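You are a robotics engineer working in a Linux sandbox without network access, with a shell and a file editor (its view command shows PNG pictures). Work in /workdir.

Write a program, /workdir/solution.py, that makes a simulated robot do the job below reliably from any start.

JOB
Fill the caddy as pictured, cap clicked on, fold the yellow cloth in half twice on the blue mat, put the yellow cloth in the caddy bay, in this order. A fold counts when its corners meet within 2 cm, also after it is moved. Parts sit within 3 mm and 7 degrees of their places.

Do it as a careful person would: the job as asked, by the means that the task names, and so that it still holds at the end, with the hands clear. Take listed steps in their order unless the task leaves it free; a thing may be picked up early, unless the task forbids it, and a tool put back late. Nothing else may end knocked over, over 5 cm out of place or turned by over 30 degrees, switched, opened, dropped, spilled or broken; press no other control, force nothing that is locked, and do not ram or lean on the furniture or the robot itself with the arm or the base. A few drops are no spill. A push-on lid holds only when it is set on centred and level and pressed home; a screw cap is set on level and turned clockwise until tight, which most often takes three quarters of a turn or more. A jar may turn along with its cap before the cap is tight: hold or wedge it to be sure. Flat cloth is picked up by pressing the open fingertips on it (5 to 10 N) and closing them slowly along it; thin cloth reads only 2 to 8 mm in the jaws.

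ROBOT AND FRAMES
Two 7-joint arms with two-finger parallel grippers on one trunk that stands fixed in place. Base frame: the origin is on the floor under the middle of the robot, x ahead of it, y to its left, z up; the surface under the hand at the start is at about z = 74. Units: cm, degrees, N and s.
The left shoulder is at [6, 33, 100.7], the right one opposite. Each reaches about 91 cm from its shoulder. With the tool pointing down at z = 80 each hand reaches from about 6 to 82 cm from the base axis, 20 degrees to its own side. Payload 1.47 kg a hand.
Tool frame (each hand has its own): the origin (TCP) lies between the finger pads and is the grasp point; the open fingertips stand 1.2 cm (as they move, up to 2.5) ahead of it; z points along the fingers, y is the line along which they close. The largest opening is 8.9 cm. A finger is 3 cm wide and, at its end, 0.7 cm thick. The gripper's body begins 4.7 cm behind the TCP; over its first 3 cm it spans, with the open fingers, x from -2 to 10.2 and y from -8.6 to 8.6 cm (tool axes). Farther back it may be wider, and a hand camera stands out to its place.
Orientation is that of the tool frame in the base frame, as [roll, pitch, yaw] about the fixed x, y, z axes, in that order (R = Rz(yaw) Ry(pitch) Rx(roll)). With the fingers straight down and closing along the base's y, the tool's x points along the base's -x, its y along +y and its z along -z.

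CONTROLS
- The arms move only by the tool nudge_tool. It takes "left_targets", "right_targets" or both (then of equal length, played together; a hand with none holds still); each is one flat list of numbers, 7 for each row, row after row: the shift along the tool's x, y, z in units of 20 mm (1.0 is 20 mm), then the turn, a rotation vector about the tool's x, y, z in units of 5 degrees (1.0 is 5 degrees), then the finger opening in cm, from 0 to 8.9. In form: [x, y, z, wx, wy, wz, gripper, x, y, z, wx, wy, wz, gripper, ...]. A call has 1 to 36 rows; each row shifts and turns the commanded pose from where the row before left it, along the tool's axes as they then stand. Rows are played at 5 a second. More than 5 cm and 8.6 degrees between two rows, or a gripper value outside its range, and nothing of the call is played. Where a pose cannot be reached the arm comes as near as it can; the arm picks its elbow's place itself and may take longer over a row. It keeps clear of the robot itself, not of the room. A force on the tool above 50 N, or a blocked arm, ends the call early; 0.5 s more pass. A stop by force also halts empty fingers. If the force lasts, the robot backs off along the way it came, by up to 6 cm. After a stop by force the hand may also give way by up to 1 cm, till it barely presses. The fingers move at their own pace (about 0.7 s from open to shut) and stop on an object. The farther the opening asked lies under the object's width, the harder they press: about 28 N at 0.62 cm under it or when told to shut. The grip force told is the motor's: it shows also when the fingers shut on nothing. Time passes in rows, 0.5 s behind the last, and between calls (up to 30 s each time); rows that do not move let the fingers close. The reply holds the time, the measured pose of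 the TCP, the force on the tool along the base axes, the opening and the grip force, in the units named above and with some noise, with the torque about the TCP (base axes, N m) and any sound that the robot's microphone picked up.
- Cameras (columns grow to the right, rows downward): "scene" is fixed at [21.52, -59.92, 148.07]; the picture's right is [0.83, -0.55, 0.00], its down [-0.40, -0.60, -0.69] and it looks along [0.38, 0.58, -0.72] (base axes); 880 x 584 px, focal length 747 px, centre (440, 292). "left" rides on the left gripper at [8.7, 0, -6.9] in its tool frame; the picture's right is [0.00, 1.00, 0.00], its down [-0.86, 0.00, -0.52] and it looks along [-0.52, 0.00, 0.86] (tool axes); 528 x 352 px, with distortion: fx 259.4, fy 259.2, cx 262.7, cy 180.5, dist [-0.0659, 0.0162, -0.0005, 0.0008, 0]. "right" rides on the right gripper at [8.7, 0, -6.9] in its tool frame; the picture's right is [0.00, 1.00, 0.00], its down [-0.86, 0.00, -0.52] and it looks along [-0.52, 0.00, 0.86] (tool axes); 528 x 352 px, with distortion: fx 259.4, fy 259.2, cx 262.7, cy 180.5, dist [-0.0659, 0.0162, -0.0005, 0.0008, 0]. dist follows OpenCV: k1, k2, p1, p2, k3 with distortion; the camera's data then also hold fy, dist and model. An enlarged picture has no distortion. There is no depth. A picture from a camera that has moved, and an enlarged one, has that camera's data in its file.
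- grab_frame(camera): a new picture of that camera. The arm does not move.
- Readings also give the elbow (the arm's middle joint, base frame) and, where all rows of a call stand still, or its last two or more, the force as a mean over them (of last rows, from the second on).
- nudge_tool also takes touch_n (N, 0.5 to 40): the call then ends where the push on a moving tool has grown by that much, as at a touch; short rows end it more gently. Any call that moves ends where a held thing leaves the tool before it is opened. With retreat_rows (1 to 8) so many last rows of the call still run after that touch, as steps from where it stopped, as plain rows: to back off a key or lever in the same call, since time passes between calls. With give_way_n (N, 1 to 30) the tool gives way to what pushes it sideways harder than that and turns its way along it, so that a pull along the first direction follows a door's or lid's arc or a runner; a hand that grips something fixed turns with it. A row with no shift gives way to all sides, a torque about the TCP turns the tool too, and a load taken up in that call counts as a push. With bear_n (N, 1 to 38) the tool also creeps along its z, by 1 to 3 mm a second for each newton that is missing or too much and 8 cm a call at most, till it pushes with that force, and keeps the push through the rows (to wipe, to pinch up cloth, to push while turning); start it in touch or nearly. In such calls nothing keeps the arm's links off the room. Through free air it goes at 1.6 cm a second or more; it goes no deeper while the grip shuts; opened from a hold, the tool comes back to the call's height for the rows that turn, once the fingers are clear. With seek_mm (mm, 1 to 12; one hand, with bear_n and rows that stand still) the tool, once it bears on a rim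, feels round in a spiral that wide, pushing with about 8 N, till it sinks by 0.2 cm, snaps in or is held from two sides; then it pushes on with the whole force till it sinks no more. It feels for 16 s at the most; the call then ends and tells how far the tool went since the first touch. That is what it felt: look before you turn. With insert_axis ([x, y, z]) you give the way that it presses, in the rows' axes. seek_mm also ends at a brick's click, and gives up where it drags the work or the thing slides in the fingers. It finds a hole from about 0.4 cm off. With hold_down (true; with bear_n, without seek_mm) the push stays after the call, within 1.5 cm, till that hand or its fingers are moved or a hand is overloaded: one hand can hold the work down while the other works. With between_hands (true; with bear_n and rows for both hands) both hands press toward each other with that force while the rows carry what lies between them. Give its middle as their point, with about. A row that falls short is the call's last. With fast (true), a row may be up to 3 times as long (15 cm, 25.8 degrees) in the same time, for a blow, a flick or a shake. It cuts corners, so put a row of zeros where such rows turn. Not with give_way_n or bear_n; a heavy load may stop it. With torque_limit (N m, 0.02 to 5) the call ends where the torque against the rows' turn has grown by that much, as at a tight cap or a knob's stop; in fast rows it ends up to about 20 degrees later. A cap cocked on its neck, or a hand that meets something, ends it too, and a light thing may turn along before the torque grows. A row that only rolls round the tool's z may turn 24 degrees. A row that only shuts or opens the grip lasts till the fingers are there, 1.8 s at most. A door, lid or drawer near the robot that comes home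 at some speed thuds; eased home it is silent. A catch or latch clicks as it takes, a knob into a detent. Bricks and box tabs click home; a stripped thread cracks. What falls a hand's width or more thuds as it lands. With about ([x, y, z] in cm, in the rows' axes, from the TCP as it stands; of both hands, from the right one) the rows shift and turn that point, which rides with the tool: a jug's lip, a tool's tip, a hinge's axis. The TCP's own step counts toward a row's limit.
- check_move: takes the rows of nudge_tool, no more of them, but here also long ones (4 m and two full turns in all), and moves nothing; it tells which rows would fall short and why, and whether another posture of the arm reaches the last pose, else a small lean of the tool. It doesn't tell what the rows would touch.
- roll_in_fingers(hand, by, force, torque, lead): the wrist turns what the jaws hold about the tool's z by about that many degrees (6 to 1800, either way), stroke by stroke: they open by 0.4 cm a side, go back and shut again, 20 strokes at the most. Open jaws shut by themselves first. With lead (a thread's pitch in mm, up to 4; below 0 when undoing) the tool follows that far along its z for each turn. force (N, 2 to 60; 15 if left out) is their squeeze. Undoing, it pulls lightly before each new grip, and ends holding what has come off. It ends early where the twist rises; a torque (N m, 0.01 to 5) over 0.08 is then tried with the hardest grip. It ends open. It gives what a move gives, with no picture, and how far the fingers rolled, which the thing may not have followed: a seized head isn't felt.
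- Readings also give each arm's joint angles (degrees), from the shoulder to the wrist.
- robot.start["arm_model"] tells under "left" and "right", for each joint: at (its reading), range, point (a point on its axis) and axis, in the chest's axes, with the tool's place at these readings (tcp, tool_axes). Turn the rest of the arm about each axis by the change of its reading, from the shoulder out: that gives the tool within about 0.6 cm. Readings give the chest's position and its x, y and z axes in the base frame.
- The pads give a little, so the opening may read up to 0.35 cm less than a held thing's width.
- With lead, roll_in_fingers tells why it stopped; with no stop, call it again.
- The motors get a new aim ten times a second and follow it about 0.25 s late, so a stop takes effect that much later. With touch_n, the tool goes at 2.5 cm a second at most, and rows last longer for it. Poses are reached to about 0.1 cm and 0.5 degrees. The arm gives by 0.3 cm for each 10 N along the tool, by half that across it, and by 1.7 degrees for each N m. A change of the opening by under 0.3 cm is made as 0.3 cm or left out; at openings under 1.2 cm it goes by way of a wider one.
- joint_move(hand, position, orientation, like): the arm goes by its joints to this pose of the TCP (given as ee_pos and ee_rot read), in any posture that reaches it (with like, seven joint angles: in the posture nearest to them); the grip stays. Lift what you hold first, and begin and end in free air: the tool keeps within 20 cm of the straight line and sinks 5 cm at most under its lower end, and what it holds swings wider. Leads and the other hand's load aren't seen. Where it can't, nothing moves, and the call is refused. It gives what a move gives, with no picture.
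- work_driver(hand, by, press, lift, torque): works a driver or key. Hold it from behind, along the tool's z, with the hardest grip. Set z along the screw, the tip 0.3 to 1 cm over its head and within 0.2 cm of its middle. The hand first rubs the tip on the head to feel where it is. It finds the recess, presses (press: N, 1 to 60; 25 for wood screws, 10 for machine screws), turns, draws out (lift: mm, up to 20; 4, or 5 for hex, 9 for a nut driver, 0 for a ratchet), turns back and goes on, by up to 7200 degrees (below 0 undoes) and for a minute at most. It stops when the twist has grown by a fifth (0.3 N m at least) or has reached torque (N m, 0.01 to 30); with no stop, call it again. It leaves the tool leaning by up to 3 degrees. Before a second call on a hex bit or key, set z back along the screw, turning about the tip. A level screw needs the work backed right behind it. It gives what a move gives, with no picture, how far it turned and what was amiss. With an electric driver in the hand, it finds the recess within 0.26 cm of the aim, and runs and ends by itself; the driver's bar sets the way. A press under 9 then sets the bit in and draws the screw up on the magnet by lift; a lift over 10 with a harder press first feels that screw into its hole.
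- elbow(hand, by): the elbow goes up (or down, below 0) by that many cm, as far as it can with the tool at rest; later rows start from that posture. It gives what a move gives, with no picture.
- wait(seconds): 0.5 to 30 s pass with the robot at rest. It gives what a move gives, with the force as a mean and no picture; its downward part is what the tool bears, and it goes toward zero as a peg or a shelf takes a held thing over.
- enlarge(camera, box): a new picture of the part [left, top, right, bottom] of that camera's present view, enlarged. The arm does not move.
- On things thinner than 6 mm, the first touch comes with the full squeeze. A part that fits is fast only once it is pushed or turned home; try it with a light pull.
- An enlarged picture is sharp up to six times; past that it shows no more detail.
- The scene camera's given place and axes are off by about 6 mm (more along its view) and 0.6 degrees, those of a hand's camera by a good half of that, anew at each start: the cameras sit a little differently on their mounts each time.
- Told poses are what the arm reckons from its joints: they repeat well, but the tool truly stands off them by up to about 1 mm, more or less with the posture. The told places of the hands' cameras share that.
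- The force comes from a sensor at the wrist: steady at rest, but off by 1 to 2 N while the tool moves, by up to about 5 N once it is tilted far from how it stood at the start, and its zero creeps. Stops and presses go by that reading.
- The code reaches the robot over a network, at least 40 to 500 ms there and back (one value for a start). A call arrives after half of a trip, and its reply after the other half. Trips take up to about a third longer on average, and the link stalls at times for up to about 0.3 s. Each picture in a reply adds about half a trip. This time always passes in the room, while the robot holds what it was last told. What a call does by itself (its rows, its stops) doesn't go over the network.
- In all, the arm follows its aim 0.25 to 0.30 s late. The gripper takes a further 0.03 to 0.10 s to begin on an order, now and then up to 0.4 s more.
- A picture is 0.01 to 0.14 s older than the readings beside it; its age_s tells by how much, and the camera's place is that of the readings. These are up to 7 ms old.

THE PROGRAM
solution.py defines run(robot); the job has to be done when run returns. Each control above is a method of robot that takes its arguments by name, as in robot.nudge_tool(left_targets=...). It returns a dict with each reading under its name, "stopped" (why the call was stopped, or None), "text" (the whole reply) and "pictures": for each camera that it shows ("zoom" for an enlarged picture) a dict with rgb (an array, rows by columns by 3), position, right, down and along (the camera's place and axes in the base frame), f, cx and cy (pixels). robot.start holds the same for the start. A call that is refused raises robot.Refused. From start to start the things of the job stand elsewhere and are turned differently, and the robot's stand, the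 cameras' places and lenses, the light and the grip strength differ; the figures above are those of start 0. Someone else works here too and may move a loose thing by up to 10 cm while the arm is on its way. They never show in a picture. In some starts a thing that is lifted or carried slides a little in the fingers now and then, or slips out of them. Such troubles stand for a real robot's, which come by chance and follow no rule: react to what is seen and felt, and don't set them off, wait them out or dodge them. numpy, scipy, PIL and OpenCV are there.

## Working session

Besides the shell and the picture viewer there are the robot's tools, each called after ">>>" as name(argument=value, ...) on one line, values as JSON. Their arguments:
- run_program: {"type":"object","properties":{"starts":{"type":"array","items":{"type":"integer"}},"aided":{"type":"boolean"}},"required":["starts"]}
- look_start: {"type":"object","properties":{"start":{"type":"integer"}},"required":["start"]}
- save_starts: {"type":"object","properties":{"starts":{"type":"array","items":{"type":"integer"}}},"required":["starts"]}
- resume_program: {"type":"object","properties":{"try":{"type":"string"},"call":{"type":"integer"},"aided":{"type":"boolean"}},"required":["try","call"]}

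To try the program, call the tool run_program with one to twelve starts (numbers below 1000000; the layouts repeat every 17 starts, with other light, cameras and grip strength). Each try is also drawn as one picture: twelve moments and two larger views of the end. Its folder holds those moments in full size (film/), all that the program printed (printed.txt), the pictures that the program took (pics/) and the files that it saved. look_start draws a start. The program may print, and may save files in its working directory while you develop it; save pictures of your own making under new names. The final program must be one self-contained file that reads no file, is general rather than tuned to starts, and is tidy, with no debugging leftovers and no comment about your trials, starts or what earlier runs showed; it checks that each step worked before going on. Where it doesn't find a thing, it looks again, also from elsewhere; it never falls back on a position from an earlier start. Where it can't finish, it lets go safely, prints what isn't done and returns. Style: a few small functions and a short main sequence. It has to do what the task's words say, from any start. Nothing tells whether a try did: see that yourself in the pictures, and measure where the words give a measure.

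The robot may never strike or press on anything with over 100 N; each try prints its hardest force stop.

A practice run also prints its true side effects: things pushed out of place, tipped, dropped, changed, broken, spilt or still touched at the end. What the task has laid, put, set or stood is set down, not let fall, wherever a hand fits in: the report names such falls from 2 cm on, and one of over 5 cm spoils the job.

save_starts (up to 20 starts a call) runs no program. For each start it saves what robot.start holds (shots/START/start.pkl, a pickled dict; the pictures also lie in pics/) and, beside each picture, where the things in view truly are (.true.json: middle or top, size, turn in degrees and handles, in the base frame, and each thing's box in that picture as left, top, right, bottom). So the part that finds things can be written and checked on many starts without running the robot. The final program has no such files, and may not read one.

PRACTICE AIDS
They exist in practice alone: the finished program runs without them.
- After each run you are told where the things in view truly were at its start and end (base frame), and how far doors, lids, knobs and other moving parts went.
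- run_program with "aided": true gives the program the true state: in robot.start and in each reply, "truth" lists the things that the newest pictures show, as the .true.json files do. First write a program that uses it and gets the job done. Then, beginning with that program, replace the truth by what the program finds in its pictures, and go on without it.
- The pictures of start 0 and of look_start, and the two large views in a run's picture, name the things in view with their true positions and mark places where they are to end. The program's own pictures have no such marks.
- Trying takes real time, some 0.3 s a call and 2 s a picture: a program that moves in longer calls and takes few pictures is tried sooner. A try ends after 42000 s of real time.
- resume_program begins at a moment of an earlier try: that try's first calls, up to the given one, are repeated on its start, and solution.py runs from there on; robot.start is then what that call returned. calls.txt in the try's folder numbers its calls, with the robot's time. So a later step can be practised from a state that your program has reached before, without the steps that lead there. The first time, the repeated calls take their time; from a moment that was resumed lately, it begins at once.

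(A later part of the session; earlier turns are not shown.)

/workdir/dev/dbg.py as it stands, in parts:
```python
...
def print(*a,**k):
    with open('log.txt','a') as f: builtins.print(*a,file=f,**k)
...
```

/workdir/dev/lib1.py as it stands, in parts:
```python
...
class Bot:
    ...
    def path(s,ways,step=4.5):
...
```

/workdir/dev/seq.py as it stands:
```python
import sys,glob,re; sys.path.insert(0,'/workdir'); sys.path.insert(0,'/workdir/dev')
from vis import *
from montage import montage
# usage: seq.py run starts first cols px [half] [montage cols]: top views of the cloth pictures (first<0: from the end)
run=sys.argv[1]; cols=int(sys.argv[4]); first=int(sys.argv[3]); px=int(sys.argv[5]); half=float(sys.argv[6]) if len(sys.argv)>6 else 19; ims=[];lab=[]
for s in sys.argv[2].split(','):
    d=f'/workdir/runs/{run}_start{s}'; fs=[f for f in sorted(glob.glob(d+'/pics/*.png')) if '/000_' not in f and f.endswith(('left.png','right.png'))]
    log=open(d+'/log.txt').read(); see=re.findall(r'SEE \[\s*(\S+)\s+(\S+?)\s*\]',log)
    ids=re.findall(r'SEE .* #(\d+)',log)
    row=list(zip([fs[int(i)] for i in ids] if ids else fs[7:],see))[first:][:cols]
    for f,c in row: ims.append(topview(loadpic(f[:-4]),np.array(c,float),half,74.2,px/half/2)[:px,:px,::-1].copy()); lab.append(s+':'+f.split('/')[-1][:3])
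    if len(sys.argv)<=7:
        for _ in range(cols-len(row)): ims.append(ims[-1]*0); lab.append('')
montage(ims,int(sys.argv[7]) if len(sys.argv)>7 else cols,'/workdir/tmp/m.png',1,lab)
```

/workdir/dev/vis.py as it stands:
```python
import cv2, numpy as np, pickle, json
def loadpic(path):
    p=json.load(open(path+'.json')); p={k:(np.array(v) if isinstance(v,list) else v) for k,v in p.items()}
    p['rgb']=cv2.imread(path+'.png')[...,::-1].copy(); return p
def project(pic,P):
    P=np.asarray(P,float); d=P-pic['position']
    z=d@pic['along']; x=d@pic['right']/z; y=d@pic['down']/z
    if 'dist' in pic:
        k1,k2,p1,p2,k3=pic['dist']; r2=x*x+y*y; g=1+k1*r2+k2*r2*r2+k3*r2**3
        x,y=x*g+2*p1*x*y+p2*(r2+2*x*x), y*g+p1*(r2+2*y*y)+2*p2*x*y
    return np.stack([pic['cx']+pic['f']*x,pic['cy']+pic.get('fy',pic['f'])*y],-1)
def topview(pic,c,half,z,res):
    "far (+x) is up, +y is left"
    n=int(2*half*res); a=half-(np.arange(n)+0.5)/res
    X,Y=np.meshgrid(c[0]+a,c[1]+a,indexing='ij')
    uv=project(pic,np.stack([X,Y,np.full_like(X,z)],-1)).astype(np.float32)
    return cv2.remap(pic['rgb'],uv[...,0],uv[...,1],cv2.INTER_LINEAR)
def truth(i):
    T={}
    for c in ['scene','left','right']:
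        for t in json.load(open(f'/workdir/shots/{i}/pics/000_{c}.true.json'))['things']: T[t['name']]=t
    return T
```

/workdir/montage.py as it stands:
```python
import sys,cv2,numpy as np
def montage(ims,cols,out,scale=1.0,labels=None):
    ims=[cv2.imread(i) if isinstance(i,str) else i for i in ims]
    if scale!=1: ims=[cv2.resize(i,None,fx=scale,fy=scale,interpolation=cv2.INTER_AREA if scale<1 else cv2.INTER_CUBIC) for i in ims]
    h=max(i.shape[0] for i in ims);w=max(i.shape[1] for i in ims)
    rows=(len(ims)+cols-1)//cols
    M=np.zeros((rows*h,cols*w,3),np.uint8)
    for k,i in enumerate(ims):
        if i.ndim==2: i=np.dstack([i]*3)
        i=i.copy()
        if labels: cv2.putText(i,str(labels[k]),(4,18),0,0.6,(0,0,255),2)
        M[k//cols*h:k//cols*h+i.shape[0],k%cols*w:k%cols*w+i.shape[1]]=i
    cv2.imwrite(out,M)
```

View /workdir/tmp/m1.png

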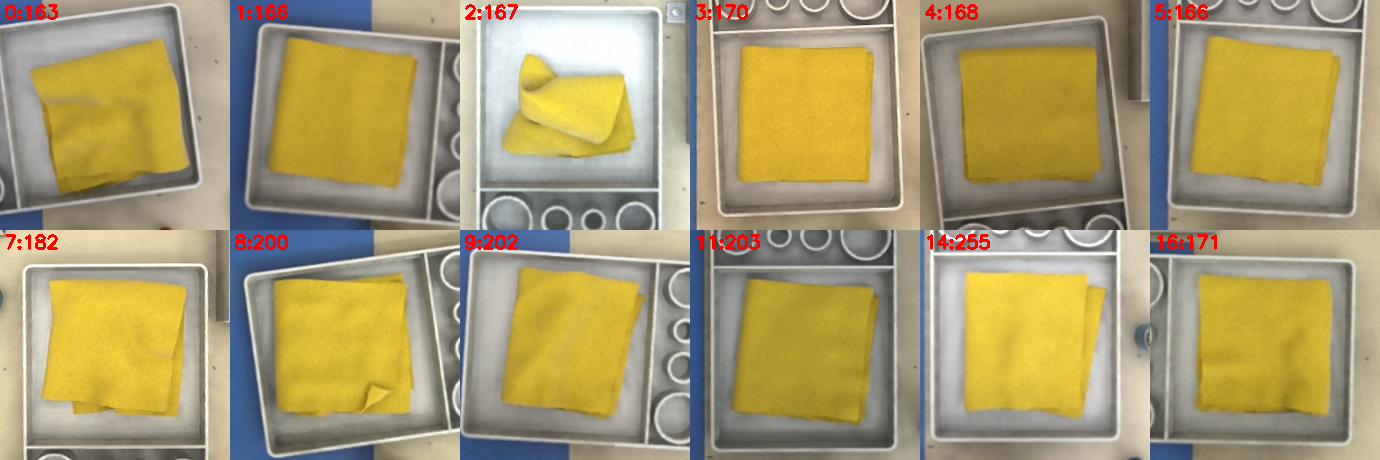

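```bash
cd /workdir; for k in 0 8 2; do echo == $k; sed -n '/^FOLD1/,$p' runs/045_start$k/log.txt | tail -n +4 | grep -v "^SLIDE" | cut -c1-230; done; ls runs/045_start8/pics | grep png | tail -22 | tr '\n' ' '
```

```text
== 0
  SEE [51.34 17.25] area 423 w 14.60 d 30.26 full 0.957 turn 0.0 |36.2,9.9,0.2 37.3,10.6,0.3 66.5,10.7,0.5 65.4,10.2,0.7| gap 30.3/30.3 175.8 02:36 #11
  SEE [47.6  17.35] area 419 w 14.80 d 29.75 full 0.951 turn 0.0 |32.6,10.0,-0.4 33.6,10.7,0.0 62.5,10.6,0.5 61.4,10.0,0.7| gap 29.9/29.9 194.8 02:37 #12
EDGE right 15.347700119018555 45 |32.6,10.0,-0.4 33.6,10.7,0.0 62.5,10.6,0.5 61.4,10.0,0.7| gap 29.9/29.9
  under [1.6 0.9 2.9] |32.7,10.0,1.7 33.7,10.8,0.5 62.5,10.6,0.5 61.4,10.0,0.7| gap 29.8/29.8
  gripped r w0.29 f28 Fz4 |33.2,10.0,2.5 33.8,10.9,1.0 62.5,10.6,0.5 61.4,10.0,0.7| gap 29.3/29.4
  freed r w0.24 f28 Fz3 |34.8,10.2,5.0 35.7,10.8,4.4 62.5,10.6,0.5 61.4,10.0,0.7| gap 27.7/28.1
  placed r w0.29 f28 Fz0 [58.9  15.35 78.26 90.01 14.2  -0.1 ] |60.0,10.2,4.1 59.4,10.8,2.7 62.6,10.6,0.7 61.5,10.1,0.7| gap 3.2/4.3
  SEE [55.21 17.23] area 209 w 14.55 d 14.93 full 0.962 turn 1.5 |62.9,10.1,0.4 61.0,10.6,1.0 62.6,10.6,0.2 61.5,10.0,0.3| gap 2.0/2.1 220.2 02:39 #14
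PACKET pose [47.34 17.35  0.  ] strip 30.258937953781718 14.600000000000204 extent [ 0.55 -7.57] [15.38  7.3 ] |62.9,10.1,0.4 61.0,10.6,1.0 62.6,10.6,0.2 61.5,10.0,0.3| gap 2.0/2.1
  SEE [45.79 18.56] area 210 w 14.85 d 14.75 full 0.957 turn 0.5 |38.6,11.0,0.4 39.1,12.9,1.0 39.1,11.2,0.2 38.6,12.3,0.3| gap 2.0/2.1 246.6 02:40 #15
  SEE [40.14 18.6 ] area 212 w 14.91 d 14.97 full 0.952 turn 0.9 |33.1,11.0,0.1 33.5,12.9,0.8 33.6,11.2,-0.1 33.1,12.3,0.0| gap 1.9/2.1 270.4 02:42 #17
EDGE right 15.496102377963354 45 |33.1,11.0,0.1 33.5,12.9,0.8 33.6,11.2,-0.1 33.1,12.3,0.0| gap 1.9/2.1
  under [1.5 1.2 2.6] |33.2,11.1,1.6 33.7,12.9,1.8 33.6,11.3,0.9 33.2,12.4,1.5| gap 1.9/1.9
  gripped r w0.45 f28 Fz4 |33.9,11.1,2.7 34.0,13.0,2.4 33.9,11.3,1.6 33.7,12.4,2.4| gap 1.9/1.9
  freed r w0.45 f28 Fz3 |35.9,11.1,5.7 36.0,12.9,5.4 35.5,11.4,4.5 35.7,12.4,5.4| gap 1.8/1.8
  over r w0.45 f28 Fz-0 [ 62.37 -10.19 104.22 -82.6    0.09   0.11] |61.2,-6.0,29.5 61.7,-7.6,29.2 62.3,-6.2,28.7 62.0,-7.3,29.4| gap 1.7/1.7 [55.72 -9.9   7.53  0.21  0.66]
  caddy True [55.72 -9.91  7.49  0.21  0.63] [[55.7, -9.9, 75.4], 7.0, 1]
  laid r w0.45 f28 Fz2 [ 50.84 -11.73  78.26 -82.42  23.88   3.28] |49.9,-7.5,3.3 50.6,-9.1,3.1 50.8,-7.8,2.7 50.7,-8.8,3.6| gap 1.7/1.8
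  SEE [ 54.76 -14.94] area 207 w 15.27 d 14.37 full 0.943 turn 13.4 |46.2,-9.0,0.6 46.3,-10.7,0.6 48.1,-8.9,1.1 46.7,-10.6,1.1| gap 2.5/2.6 308.0 02:47 #20
BAY off [-1.59 -1.37] inward [-1.59 -1.37] |46.2,-9.0,0.6 46.3,-10.7,0.6 48.1,-8.9,1.1 46.7,-10.6,1.1| gap 2.5/2.6
DONE
##  sim 308.0 02:47:49
== 8
  SEE [66.07 10.47] area 425 w 14.60 d 30.40 full 0.957 turn 0.0 |51.5,3.4,2.5 80.2,4.0,2.4 81.4,5.4,0.2 53.3,5.5,0.2| gap 30.0/30.1 250.3 02:42 #14
  SEE [62.57 10.17] area 424 w 14.92 d 30.39 full 0.935 turn -0.5 |47.8,3.1,1.5 76.7,4.0,2.4 77.9,5.4,0.2 50.4,6.0,0.1| gap 30.2/30.2 273.5 02:43 #15
EDGE left 8.3006508305058 45 |47.8,3.1,1.5 76.7,4.0,2.4 77.9,5.4,0.2 50.4,6.0,0.1| gap 30.2/30.2
  under [ 0.1 -0.1  0.1] |47.8,3.2,1.8 76.7,4.0,2.4 77.9,5.4,0.2 50.6,6.2,0.2| gap 30.2/30.2
  gripped l w0.29 f28 Fz0 |48.0,3.2,2.4 76.7,4.0,2.4 77.9,5.4,0.2 50.9,6.4,0.2| gap 30.0/30.1
  freed l w0.29 f28 Fz-0 |50.5,3.2,6.0 76.7,4.0,2.4 77.9,5.4,0.2 51.6,6.7,2.4| gap 27.5/28.1
  placed l w0.29 f28 Fz-0 [74.41  8.08 78.24 88.99 14.   -0.15] |75.5,3.2,4.2 77.3,3.9,2.2 78.3,5.4,0.2 73.2,7.1,1.0| gap 5.4/5.5
  SEE [70.7  10.35] area 219 w 15.25 d 14.84 full 0.967 turn 1.5 |78.2,2.7,0.5 77.7,3.4,0.4 78.3,5.4,0.2 73.9,6.9,1.6| gap 6.0/6.1 308.6 02:45 #17
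PACKET pose [62.56 10.17 -0.5 ] strip 30.399991077893567 14.600000000000207 extent [ 0.62 -7.35] [15.72  8.06] |78.2,2.7,0.5 77.7,3.4,0.4 78.3,5.4,0.2 73.9,6.9,1.6| gap 6.0/6.1
  SEE [60.67 11.84] area 218 w 14.97 d 15.25 full 0.957 turn 1.1 |53.0,4.2,0.5 53.7,4.7,0.4 55.7,4.1,0.2 57.2,8.6,1.6| gap 6.1/6.2 333.3 02:47 #18
  SEE [55.01 11.8 ] area 219 w 15.07 d 15.21 full 0.953 turn 1.2 |47.3,4.3,-0.2 48.0,4.8,-0.2 50.0,4.2,0.1 51.2,8.7,1.6| gap 5.9/6.1 355.5 02:49 #20
EDGE right 8.64678525692573 45 |47.3,4.3,-0.2 48.0,4.8,-0.2 50.0,4.2,0.1 51.2,8.7,1.6| gap 5.9/6.1
  under [ 1.1  0.  -0.9] |47.6,4.4,2.3 48.3,4.8,1.6 50.0,4.2,0.2 51.4,8.6,1.2| gap 5.7/5.8
  gripped r w0.40 f28 Fz-0 |48.2,4.4,3.0 48.7,4.8,2.2 49.7,4.2,0.1 50.8,8.7,0.9| gap 5.0/5.4
  freed r w0.40 f28 Fz-1 |50.3,4.5,6.2 50.8,4.9,5.3 49.8,4.2,0.1 52.8,8.8,3.8| gap 5.5/6.6
  over r w0.40 f28 Fz-1 [ 79.45 -15.68 104.29  97.82  31.07   4.58] |80.2,-19.7,30.2 80.4,-19.3,29.4 75.5,-20.2,8.1 81.6,-15.2,27.5| gap 7.9/22.6 [  74.47  -17.61 -172.25   -0.52   -1.64]
  caddy True [  74.4   -17.46 -172.07   -0.51   -1.63] [[74.5, -17.4, 75.4], -172.0, 1]
  laid r w0.40 f28 Fz0 [ 69.18 -16.89  78.63  97.96  23.64   3.51] |70.0,-21.0,4.5 70.1,-20.5,3.7 69.8,-21.4,0.6 71.0,-16.4,1.6| gap 5.1/5.5
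  SEE [ 74.64 -13.45] area 220 w 15.20 d 15.50 full 0.935 turn 2.8 |67.2,-20.9,0.8 67.1,-20.3,0.7 69.8,-21.4,0.6 70.5,-16.6,2.0| gap 5.4/5.6 389.8 02:52 #23
BAY off [-0.76 -0.44] inward [0.76 0.44] |67.2,-20.9,0.8 67.1,-20.3,0.7 69.8,-21.4,0.6 70.5,-16.6,2.0| gap 5.4/5.6
DONE
##  sim 389.8 02:52:13
== 2
  SEE [56.03  9.82] area 424 w 14.42 d 30.16 full 0.976 turn 0.2 |41.4,2.6,0.6 42.0,3.0,0.3 71.3,3.0,0.2 70.6,3.2,1.8| gap 29.9/29.9 182.3 02:36 #11
  SEE [52.52  9.91] area 422 w 14.83 d 29.90 full 0.952 turn 0.9 |37.9,2.5,0.1 38.6,3.0,-0.1 67.7,3.0,0.2 67.0,3.1,1.8| gap 29.8/29.8 203.8 02:37 #12
EDGE left 8.679280409090651 45 |37.9,2.5,0.1 38.6,3.0,-0.1 67.7,3.0,0.2 67.0,3.1,1.8| gap 29.8/29.8
  under [-0.3 -0.6  1.5] |38.0,2.6,1.2 38.5,3.1,0.4 67.7,3.0,0.2 67.0,3.2,1.8| gap 29.7/29.7
  gripped l w0.28 f28 Fz2 |38.4,2.6,1.9 38.6,3.1,0.9 67.7,3.0,0.2 67.0,3.2,1.8| gap 29.3/29.4
  freed l w0.28 f28 Fz2 |41.0,2.6,5.7 39.8,3.5,3.6 67.7,3.0,0.2 67.0,3.2,1.8| gap 27.9/28.1
  placed l w0.28 f28 Fz-1 [65.22  8.99 78.47 91.63 -8.71  0.15] |66.7,3.2,2.8 62.5,5.1,3.2 67.7,3.0,0.2 67.1,3.1,1.8| gap 5.6/6.4
  SEE [60.12  9.89] area 209 w 14.67 d 14.72 full 0.966 turn 1.0 |67.5,2.9,0.8 66.2,3.3,1.2 67.7,3.0,0.2 67.3,2.7,0.7| gap 1.5/1.8 241.0 02:39 #14
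PACKET pose [52.39  9.91  0.88] strip 30.159336095874323 14.423166892369654 extent [ 0.37 -7.47] [15.09  7.21] |67.5,2.9,0.8 66.2,3.3,1.2 67.7,3.0,0.2 67.3,2.7,0.7| gap 1.5/1.8
  SEE [50.63 11.06] area 208 w 14.66 d 14.60 full 0.974 turn 0.6 |43.6,4.0,0.7 43.9,5.3,1.1 43.7,3.7,0.2 43.4,4.1,0.6| gap 1.6/1.8 264.6 02:41 #15
  SEE [45.05 11.13] area 210 w 14.76 d 14.90 full 0.955 turn 1.8 |38.1,4.0,0.3 38.2,5.3,0.7 38.4,3.7,-0.7 37.8,4.1,0.3| gap 1.6/2.1 288.5 02:43 #17
EDGE right 7.902663735591961 45 |38.1,4.0,0.3 38.2,5.3,0.7 38.4,3.7,-0.7 37.8,4.1,0.3| gap 1.6/2.1
  under [ 0.   0.3 -0.4] |38.3,4.1,1.7 38.6,5.3,2.1 38.1,3.9,0.8 38.1,4.2,1.7| gap 1.5/2.0
  gripped r w0.45 f28 Fz0 |38.8,4.1,2.4 38.8,5.4,2.5 38.4,3.9,1.5 38.6,4.2,2.4| gap 1.6/1.8
  freed r w0.45 f28 Fz-0 |40.7,4.1,5.5 40.8,5.4,5.5 40.0,4.1,4.5 40.6,4.3,5.5| gap 1.5/1.8
  over r w0.45 f28 Fz-1 [ 72.03 -20.42 104.01   0.05  12.6    2.27] |68.5,-20.6,28.1 69.6,-20.5,28.5 68.4,-19.6,27.9 68.7,-20.5,28.4| gap 1.5/1.6 [ 71.43 -26.77  89.93  -0.25   0.08]
  caddy True [ 71.43 -26.76  89.84  -0.27   0.21] [[71.5, -26.7, 75.3], 90.0, 0]
  laid r w0.45 f28 Fz0 [ 72.59 -31.87  78.42   0.06  -0.23  23.9 ] |68.7,-31.7,3.3 69.9,-31.6,3.4 68.5,-31.1,3.3 69.0,-31.7,3.6| gap 1.5/1.5
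  SEE [ 72.83 -27.36] area 111 w 13.93 d 10.89 full 0.732 turn -13.4 |69.1,-33.6,0.8 70.2,-34.2,0.5 69.7,-32.9,1.6 69.6,-33.6,0.9| gap 1.4/1.8 323.8 02:48 #20
BAY off [-0.6   2.07] inward [-0.6   2.07] |69.1,-33.6,0.8 70.2,-34.2,0.5 69.7,-32.9,1.6 69.6,-33.6,0.9| gap 1.4/1.8
DONE
##  sim 323.8 02:48:15
015_right.png 018_right.png 021_right.png 025_left.png 035_right.png 055_right.png 073_right.png 092_right.png 094_right.png 112_right.png 131_right.png 141_right.png 147_left.png 159_right.png 160_zoom.png 170_right.png 172_right.png 181_right.png 185_right.png 192_right.png 200_right.png 201_right.png 
```

```bash
cd /workdir; python3 - <<'E'
import sys,glob,cv2; sys.path.insert(0,'.')
from montage import montage
ims=[];lab=[]
for k in (0,1,2,3,4,5,7,8,9,11,14,16):
    f=sorted(glob.glob(f'runs/045_start{k}/pics/*zoom*.png'))[-1]; im=cv2.imread(f); print(f,im.shape); ims.append(cv2.resize(im,(380,296),interpolation=cv2.INTER_AREA)); lab.append(str(k))
montage(ims,4,'tmp/m.png',1,lab)
E
```

```text
runs/045_start0/pics/122_zoom.png (354, 528, 3)
runs/045_start1/pics/125_zoom.png (354, 528, 3)
runs/045_start2/pics/127_zoom.png (354, 528, 3)
runs/045_start3/pics/126_zoom.png (354, 528, 3)
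runs/045_start4/pics/128_zoom.png (354, 528, 3)
runs/045_start5/pics/126_zoom.png (354, 528, 3)
runs/045_start7/pics/143_zoom.png (354, 528, 3)
runs/045_start8/pics/160_zoom.png (354, 528, 3)
runs/045_start9/pics/160_zoom.png (354, 528, 3)
runs/045_start11/pics/164_zoom.png (354, 528, 3)
runs/045_start14/pics/217_zoom.png (354, 528, 3)
runs/045_start16/pics/130_zoom.png (354, 528, 3)
```

View /workdir/tmp/m.png

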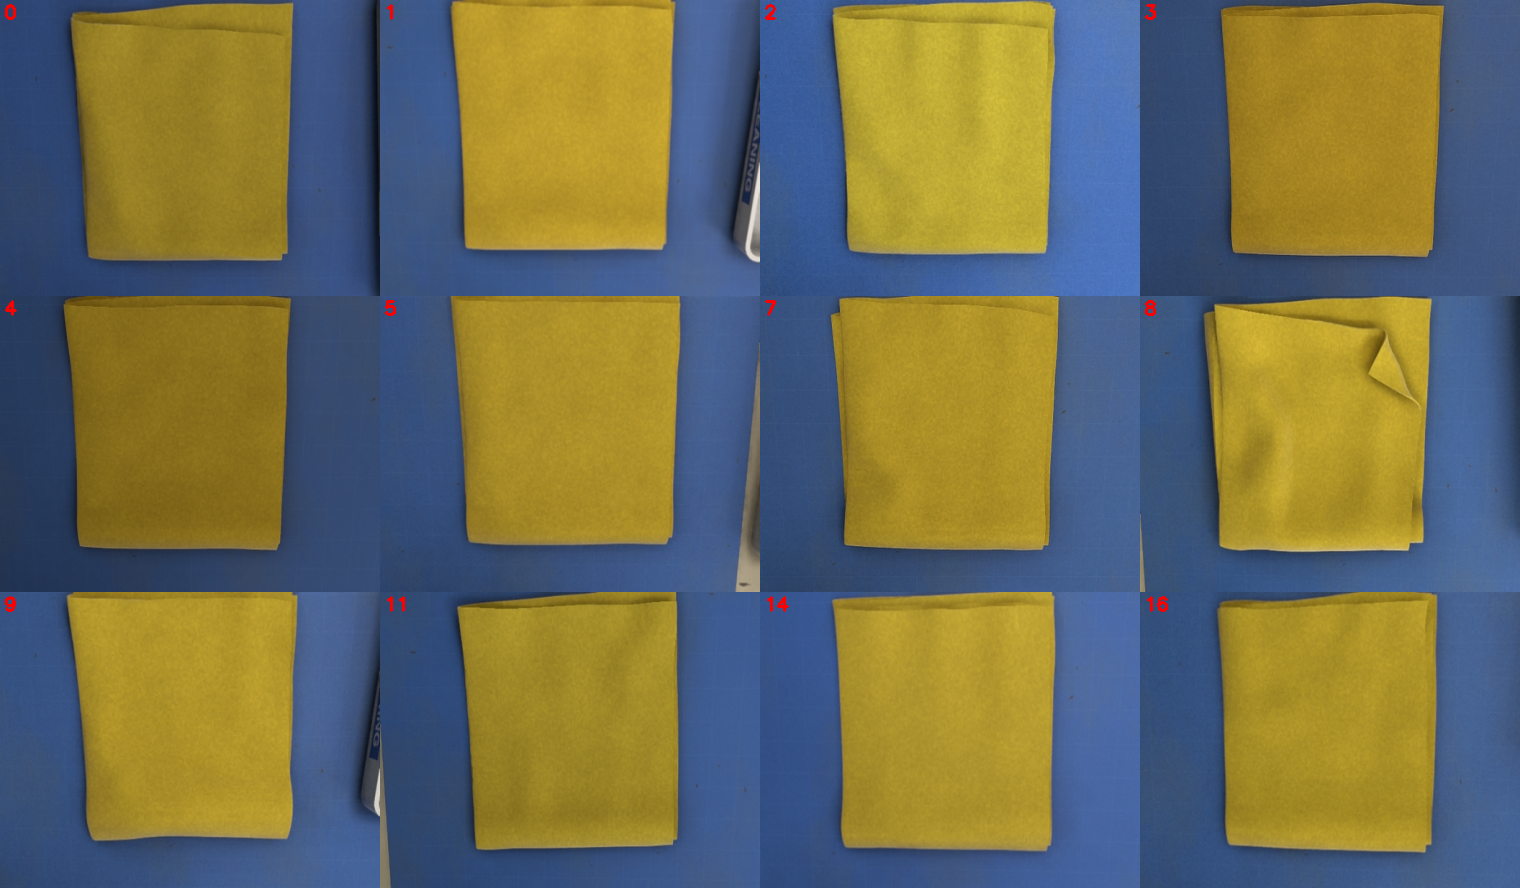

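```bash
cd /workdir; for k in 0 1 2 3 4 5 7 8 9 11 14 16; do echo == $k; grep -B1 -A3 '^FOLD1' runs/045_start$k/log.txt | grep -v -E "^FOLD1|pinched" | sed -E 's/  SEE \[[^]]*\] //; s/gap.*//' | cut -c1-160; done; python3 - <<'E'
import sys,glob,re,cv2; sys.path.insert(0,'.'); sys.path.insert(0,'dev')
from vis import *; from montage import montage
ims=[];lab=[]
for k in (0,2,8,7,9,1):
    d=f'runs/045_start{k}'; fs=[f for f in sorted(glob.glob(d+'/pics/*.png')) if '/000_' not in f and f.endswith(('left.png','right.png'))]
    L=open(d+'/log.txt').read().split('\n'); i=[n for n,l in enumerate(L) if l.startswith('FOLD1')][0]
    for l in (L[i-1],L[i+3]):
        m=re.search(r'SEE \[\s*(\S+)\s+(\S+?)\s*\].*#(\d+)',l); ims.append(topview(loadpic(fs[int(m.group(3))][:-4]),np.array(m.groups()[:2],float),17,74.2,10)[...,::-1].copy()); lab.append(str(k))
montage(ims,4,'tmp/m.png',1,lab)
E
```

```text
== 0
area 727 w 28.91 d 26.24 full 0.958 turn 4.2 |63.1,7.7,2.2 41.4,5.3,0.2 38.1,34.1,0.2 61.7,35.0,0.8| 
  hangs |36.5,4.7,1.3 37.3,6.9,1.5 66.0,6.0,1.2 65.1,5.1,1.2| 
area 423 w 14.60 d 30.26 full 0.957 turn 0.0 |36.2,9.9,0.2 37.3,10.6,0.3 66.5,10.7,0.5 65.4,10.2,0.7| 
== 1
area 758 w 29.46 d 26.50 full 0.970 turn 0.0 |56.0,33.7,0.3 55.7,4.6,0.9 32.1,4.1,0.2 32.3,33.1,0.1| 
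  hangs |60.9,2.1,1.2 31.7,3.1,1.4 31.6,5.0,1.8 60.7,4.6,1.5| 
area 423 w 14.50 d 29.98 full 0.973 turn 0.0 |61.1,6.7,0.4 31.8,7.0,0.4 31.6,7.3,0.3 60.9,7.3,0.2| 
== 2
area 747 w 29.26 d 26.68 full 0.957 turn -0.5 |66.9,-6.1,0.8 43.2,-6.0,0.2 43.1,23.3,0.7 67.6,21.9,2.8| 
  hangs |41.5,-3.2,1.5 42.1,-1.1,1.3 71.2,-0.7,1.7 70.5,-2.8,2.1| 
area 424 w 14.42 d 30.16 full 0.976 turn 0.2 |41.4,2.6,0.6 42.0,3.0,0.3 71.3,3.0,0.2 70.6,3.2,1.8| 
== 3
area 763 w 29.80 d 26.30 full 0.973 turn 0.0 |55.6,25.6,0.6 55.8,-3.5,0.8 31.9,-4.3,0.2 31.9,24.9,0.2| 
  hangs |56.1,-1.7,1.2 26.8,-0.8,1.4 26.5,0.6,1.4 55.9,0.3,1.3| 
area 428 w 14.60 d 30.10 full 0.973 turn 0.0 |56.1,2.4,0.6 26.8,2.6,0.3 26.4,2.9,0.2 55.8,2.7,0.2| 
== 4
area 768 w 29.86 d 26.52 full 0.970 turn 0.3 |64.9,21.8,0.5 65.1,-7.4,0.8 41.3,-8.3,0.2 41.2,21.0,0.2| 
  hangs |71.3,-1.8,1.8 41.9,-1.2,1.4 41.6,0.0,1.3 70.9,-0.2,1.7| 
area 426 w 14.51 d 30.00 full 0.978 turn -0.1 |70.9,2.5,0.4 41.6,2.8,0.3 41.4,3.0,0.2 70.8,2.8,0.2| 
== 5
area 765 w 29.29 d 26.59 full 0.983 turn 0.8 |64.3,30.4,0.5 64.8,1.5,0.9 40.9,0.7,0.2 40.8,29.9,1.0| 
  hangs |71.0,-0.9,1.7 41.7,-0.2,1.4 41.4,0.8,1.2 70.8,1.5,1.8| 
area 424 w 14.68 d 30.00 full 0.964 turn -0.1 |70.9,3.8,0.3 41.5,3.9,0.3 41.3,4.0,0.2 70.9,4.1,0.2| 
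== 7
area 766 w 29.60 d 26.70 full 0.970 turn 0.0 |37.3,25.5,0.2 37.8,-3.8,0.3 61.5,-3.9,0.9 60.7,25.3,0.4| 
  hangs |66.7,-1.4,1.8 37.4,-0.4,1.5 36.6,-1.7,1.2 65.9,-2.1,1.4| 
area 432 w 14.64 d 30.21 full 0.978 turn -0.4 |66.8,3.1,0.9 37.5,3.0,0.2 36.7,2.5,0.3 66.1,2.4,0.8| 
== 8
area 757 w 29.53 d 26.55 full 0.965 turn 2.6 |78.2,1.4,0.5 76.7,30.4,0.4 53.2,29.7,0.1 55.4,1.0,2.1| 
  hangs |50.5,-2.3,2.1 77.9,-5.1,3.7 81.0,-0.6,2.9 52.0,0.8,2.4| 
area 425 w 14.60 d 30.40 full 0.957 turn 0.0 |51.5,3.4,2.5 80.2,4.0,2.4 81.4,5.4,0.2 53.3,5.5,0.2| 
== 9
area 765 w 29.56 d 26.48 full 0.978 turn -2.4 |55.9,7.3,0.5 32.6,8.3,0.4 33.6,37.5,0.5 56.8,36.4,0.6| 
  hangs |31.4,5.1,1.6 32.0,6.7,1.3 61.1,7.0,1.6 60.5,4.7,1.5| 
area 427 w 14.54 d 30.17 full 0.974 turn -0.0 |31.4,10.0,1.4 31.8,10.1,0.3 61.0,10.2,0.2 60.6,9.9,0.4| 
== 11
area 760 w 29.78 d 26.35 full 0.968 turn 1.1 |51.6,-8.7,0.2 74.7,-7.6,0.4 74.6,21.4,0.9 51.6,19.9,1.5| 
  hangs |52.0,-1.1,1.3 52.3,-2.4,1.4 81.6,-1.9,3.0 80.9,-0.3,2.8| 
area 430 w 14.74 d 30.08 full 0.969 turn 0.6 |51.4,3.0,0.3 51.6,2.7,0.4 80.9,3.0,1.3 80.7,3.4,0.2| 
== 14
area 725 w 29.76 d 25.40 full 0.959 turn 2.2 |53.3,-5.5,0.2 74.6,-4.0,0.4 74.7,24.8,0.4 52.2,24.1,0.3| 
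  hangs |51.8,-1.0,1.5 52.4,-1.3,1.4 81.5,-2.3,3.1 81.2,-2.2,2.6| 
area 424 w 14.61 d 29.84 full 0.972 turn 0.4 |51.3,3.1,0.3 51.7,2.6,0.5 80.9,3.0,0.4 80.8,2.9,0.2| 
== 16
area 757 w 29.53 d 26.26 full 0.975 turn 2.0 |65.2,40.9,0.3 66.2,12.0,0.8 42.4,10.4,0.3 41.7,39.7,0.2| 
  hangs |70.7,9.2,1.5 41.6,10.4,1.5 41.1,11.7,1.5 70.4,11.6,1.4| 
area 423 w 14.58 d 29.90 full 0.971 turn 0.3 |70.9,14.6,0.5 41.7,14.6,0.2 41.1,15.1,0.2 70.4,14.8,0.3| 
```

View /workdir/tmp/m.png

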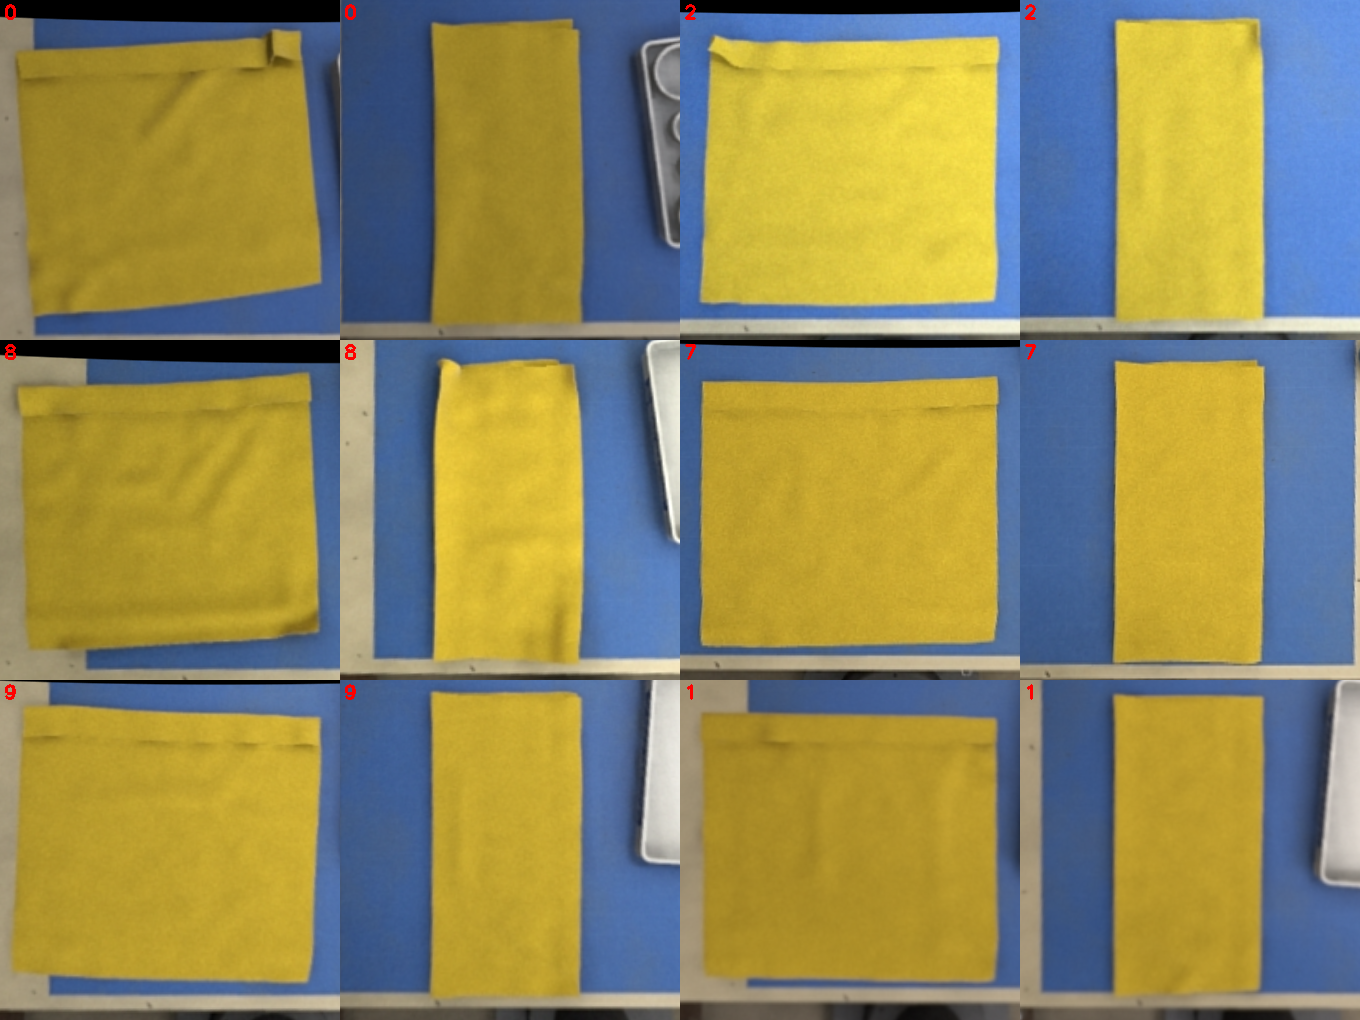

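```bash
cd /workdir; python3 dev/seq.py 045 14,11,9,8 0 9 170 21; for k in 14 11 9 8; do echo == $k; sed '/^FOLD1/,$d' runs/045_start$k/log.txt | grep -E "^SPREAD|^DRAW|^DRAG|SEE|pinched" | sed -E 's/\|.*//; s/Pinch|spot=|array|lean=//g; s/([0-9]\.[0-9])[0-9]{3,}/\1/g' | cut -c1-150; done
```

```text
== 14
  SEE [68.81 37.92] area 197 w 18.45 d 17.46 full 0.613 turn -11.8 
DRAG (([62.42, 32.82]), yaw=-8.1, ([0., 0.])) [50.88 -4.12]
  SEE [61.88 12.69] area 365 w 30.36 d 19.70 full 0.610 turn 4.9 
SPREAD -60 doubt -1.04 ((([69.6 , 12.77]), yaw=52.0, ([0., 0.])), (([55.24, -0.36]), yaw=7.1, ([0., 0.]))) (90, 90) 19.4
  pinched l w0.29 f5 Fz0 r w0.29 f28 Fz-0 
  SEE [67.17  9.91] area 601 w 23.31 d 29.65 full 0.870 turn -1.7 
SPREAD 90 doubt -0.24 ((([80.07, 18.4 ]), yaw=-6.5, ([17.88, -2.04])), (([53.84, 19.33]), yaw=-2.9, ([ 9.99, -0.52]))) (90, 90) 26.2
  pinched l w0.29 f11 Fz0 r w0.29 f2 Fz-0 
  SEE [64.83  9.52] area 747 w 29.74 d 26.39 full 0.951 turn 2.3 
SPREAD 180 doubt -1.60 ((([53.85, 22.84]), yaw=90.0, ([0., 0.])), (([55.36, -3.47]), yaw=97.4, ([0., 0.]))) (90, 90) 26.3
  pinched l w0.29 f4 Fz-0 r w0.29 f6 Fz-0 
  SEE [65.14 10.61] area 710 w 30.27 d 24.56 full 0.954 turn 1.3 
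SPREAD 180 doubt -1.51 ((([55.2 , 23.49]), yaw=89.2, ([0., 0.])), (([55.74, -3.37]), yaw=91.9, ([0., 0.]))) (90, 90) 26.8
  pinched l w0.29 f5 Fz-0 r w0.23 f28 Fz-0 
  SEE [66.52 10.52] area 743 w 29.99 d 26.36 full 0.940 turn 1.0 
SPREAD 180 doubt -0.90 ((([55.68, 24.17]), yaw=91.7, ([0., 0.])), (([56.3 , -2.55]), yaw=91.8, ([0., 0.]))) (90, 90) 26.7
  pinched l w0.29 f5 Fz-0 r w0.29 f8 Fz-0 
  SEE [65.44 10.09] area 706 w 30.42 d 24.49 full 0.947 turn 2.3 
SPREAD 180 doubt -1.76 ((([55.23, 22.89]), yaw=93.6, ([0., 0.])), (([56.26, -3.98]), yaw=93.0, ([0., 0.]))) (90, 90) 26.8
  pinched l w0.29 f7 Fz0 r w0.29 f8 Fz-1 
  SEE [66.42 10.76] area 749 w 30.00 d 26.32 full 0.948 turn 1.3 
SPREAD 180 doubt -1.55 ((([55.62, 24.28]), yaw=89.9, ([0., 0.])), (([56.12, -2.51]), yaw=91.8, ([0., 0.]))) (90, 90) 26.7
  pinched l w0.29 f3 Fz-0 r w0.29 f7 Fz-0 
  SEE [65.54  9.77] area 725 w 29.76 d 25.40 full 0.959 turn 2.2 
== 11
  SEE [74.24 23.4 ] area 199 w 18.49 d 17.43 full 0.617 turn -13.9 
DRAG (([70.57, 17.38]), yaw=-3.9, ([0., 0.])) [50.62 -8.  ]
  SEE [61.28  7.65] area 436 w 22.75 d 28.46 full 0.673 turn 37.1 
SPREAD -60 doubt -0.62 ((([76.34,  7.19]), yaw=-50.9, ([ 11.97, -14.76])), (([54.82, -4.38]), yaw=22.8, ([0., 0.]))) (0, 90) 24.4
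  pinched l w0.29 f4 Fz0 r w0.24 f28 Fz0 
  SEE [64.66  7.28] area 802 w 28.96 d 29.16 full 0.950 turn 5.5 
SPREAD 180 doubt 3.71 ((([74.25, 19.31]), yaw=136.9, ([ 2.92, -2.73])), (([79.09, -2.94]), yaw=14.5, ([26.14,  6.77]))) (90, 0) 22.7
  pinched l w0.29 f6 Fz-0 r w0.24 f7 Fz0 
  SEE [64.92  9.55] area 735 w 29.58 d 28.36 full 0.877 turn -8.8 
SPREAD 180 doubt 1.65 ((([75.4 , 20.24]), yaw=-7.1, ([ 5.95, -0.75])), (([55.55, 24.78]), yaw=-96.1, ([ 2.57, 23.86]))) (90, 0) 20.3
  pinched l w0.29 f27 Fz0 r w0.20 f28 Fz0 
  SEE [66.06  7.9 ] area 655 w 28.94 d 24.89 full 0.909 turn 4.4 
SPREAD 180 doubt -1.24 ((([56.57, 20.23]), yaw=85.2, ([0., 0.])), (([57.94, -5.94]), yaw=100.8, ([0., 0.]))) (90, 90) 26.2
  pinched l w0.29 f9 Fz0 r w0.29 f5 Fz0 
  SEE [64.53  6.44] area 760 w 29.78 d 26.35 full 0.968 turn 1.1 
== 9
  SEE [49.19 38.27] area 185 w 19.39 d 15.89 full 0.601 turn -6.9 
DRAG (([42.37, 32.37]), yaw=-22.0, ([0., 0.])) [32.    7.21]
  SEE [42.14 22.97] area 273 w 28.98 d 16.16 full 0.583 turn 2.5 
SPREAD -60 doubt -0.91 ((([47.72, 25.14]), yaw=62.9, ([0., 0.])), (([35.81, 10.74]), yaw=10.7, ([0., 0.]))) (90, 90) 18.6
  pinched l w0.27 f7 Fz-0 r w0.27 f5 Fz-0 
  SEE [47.31 22.31] area 633 w 24.84 d 29.58 full 0.861 turn -5.3 
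SPREAD 90 doubt -1.38 ((([60.52, 30.43]), yaw=-9.0, ([0., 0.])), (([36.25, 34.59]), yaw=-91.4, ([ 0.39, 15.  ]))) (90, 0) 24.6
  pinched l w0.27 f7 Fz-0 r w0.27 f4 Fz-0 
  SEE [46.25 22.36] area 722 w 28.80 d 26.30 full 0.954 turn 0.0 
SPREAD 180 doubt -1.26 ((([35.64, 35.44]), yaw=89.9, ([0., 0.])), (([37.06, 10.11]), yaw=77.4, ([0., 0.]))) (90, 90) 25.3
  pinched l w0.27 f5 Fz-0 r w0.27 f6 Fz-0 
  SEE [46.29 21.58] area 735 w 29.80 d 26.18 full 0.941 turn 2.1 
SPREAD 180 doubt -1.00 ((([36.3 , 34.95]), yaw=89.6, ([0., 0.])), (([36.2 ,  8.06]), yaw=86.3, ([0., 0.]))) (90, 90) 26.8
  pinched l w0.23 f28 Fz-0 r w0.27 f4 Fz-0 
  SEE [46.16 22.37] area 765 w 29.56 d 26.48 full 0.978 turn -2.4 
== 8
  SEE [75.77 21.59] area 220 w 21.73 d 15.91 full 0.635 turn -20.7 
DRAG (([66.26, 16.55]), yaw=-24.5, ([0., 0.])) [50.88 -0.84]
  SEE [64.59 12.71] area 423 w 20.74 d 28.36 full 0.719 turn 32.2 
SPREAD -60 doubt -0.41 ((([78.88, 11.9 ]), yaw=-52.6, ([ 14.57, -19.07])), (([56.35,  2.42]), yaw=18.3, ([0., 0.]))) (0, 90) 24.4
  pinched l w0.20 f3 Fz-0 r w0.29 f4 Fz-0 
  SEE [64.82 13.78] area 812 w 29.33 d 29.69 full 0.932 turn 7.4 
DRAW left (([74.41, 27.22]), yaw=7.6, ([0.99, 0.13]))
  pinched l w0.36 f4 Fz0 
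  SEE [58.59 12.02] area 308 w 14.44 d 28.24 full 0.754 turn 44.5 
SPREAD -60 doubt -1.00 ((([70.27, 16.72]), yaw=39.0, ([0., 0.])), (([52.82,  1.59]), yaw=15.8, ([0., 0.]))) (90, 90) 23.0
  pinched l w0.40 f7 Fz-0 r w0.20 f28 Fz0 
  SEE [71.85 15.05] area 583 w 29.77 d 26.96 full 0.727 turn -22.5 
  SEE [71.81 15.04] area 582 w 29.69 d 26.96 full 0.728 turn -22.5 
SPREAD 180 doubt -0.38 ((([66.08, 27.29]), yaw=65.1, ([0., 0.])), (([56.41,  6.56]), yaw=64.8, ([0., 0.]))) (90, 90) 22.8
  pinched l w0.23 f28 Fz0 r w0.29 f7 Fz-0 
  SEE [67.06 15.83] area 757 w 29.53 d 26.55 full 0.965 turn 2.6 
```

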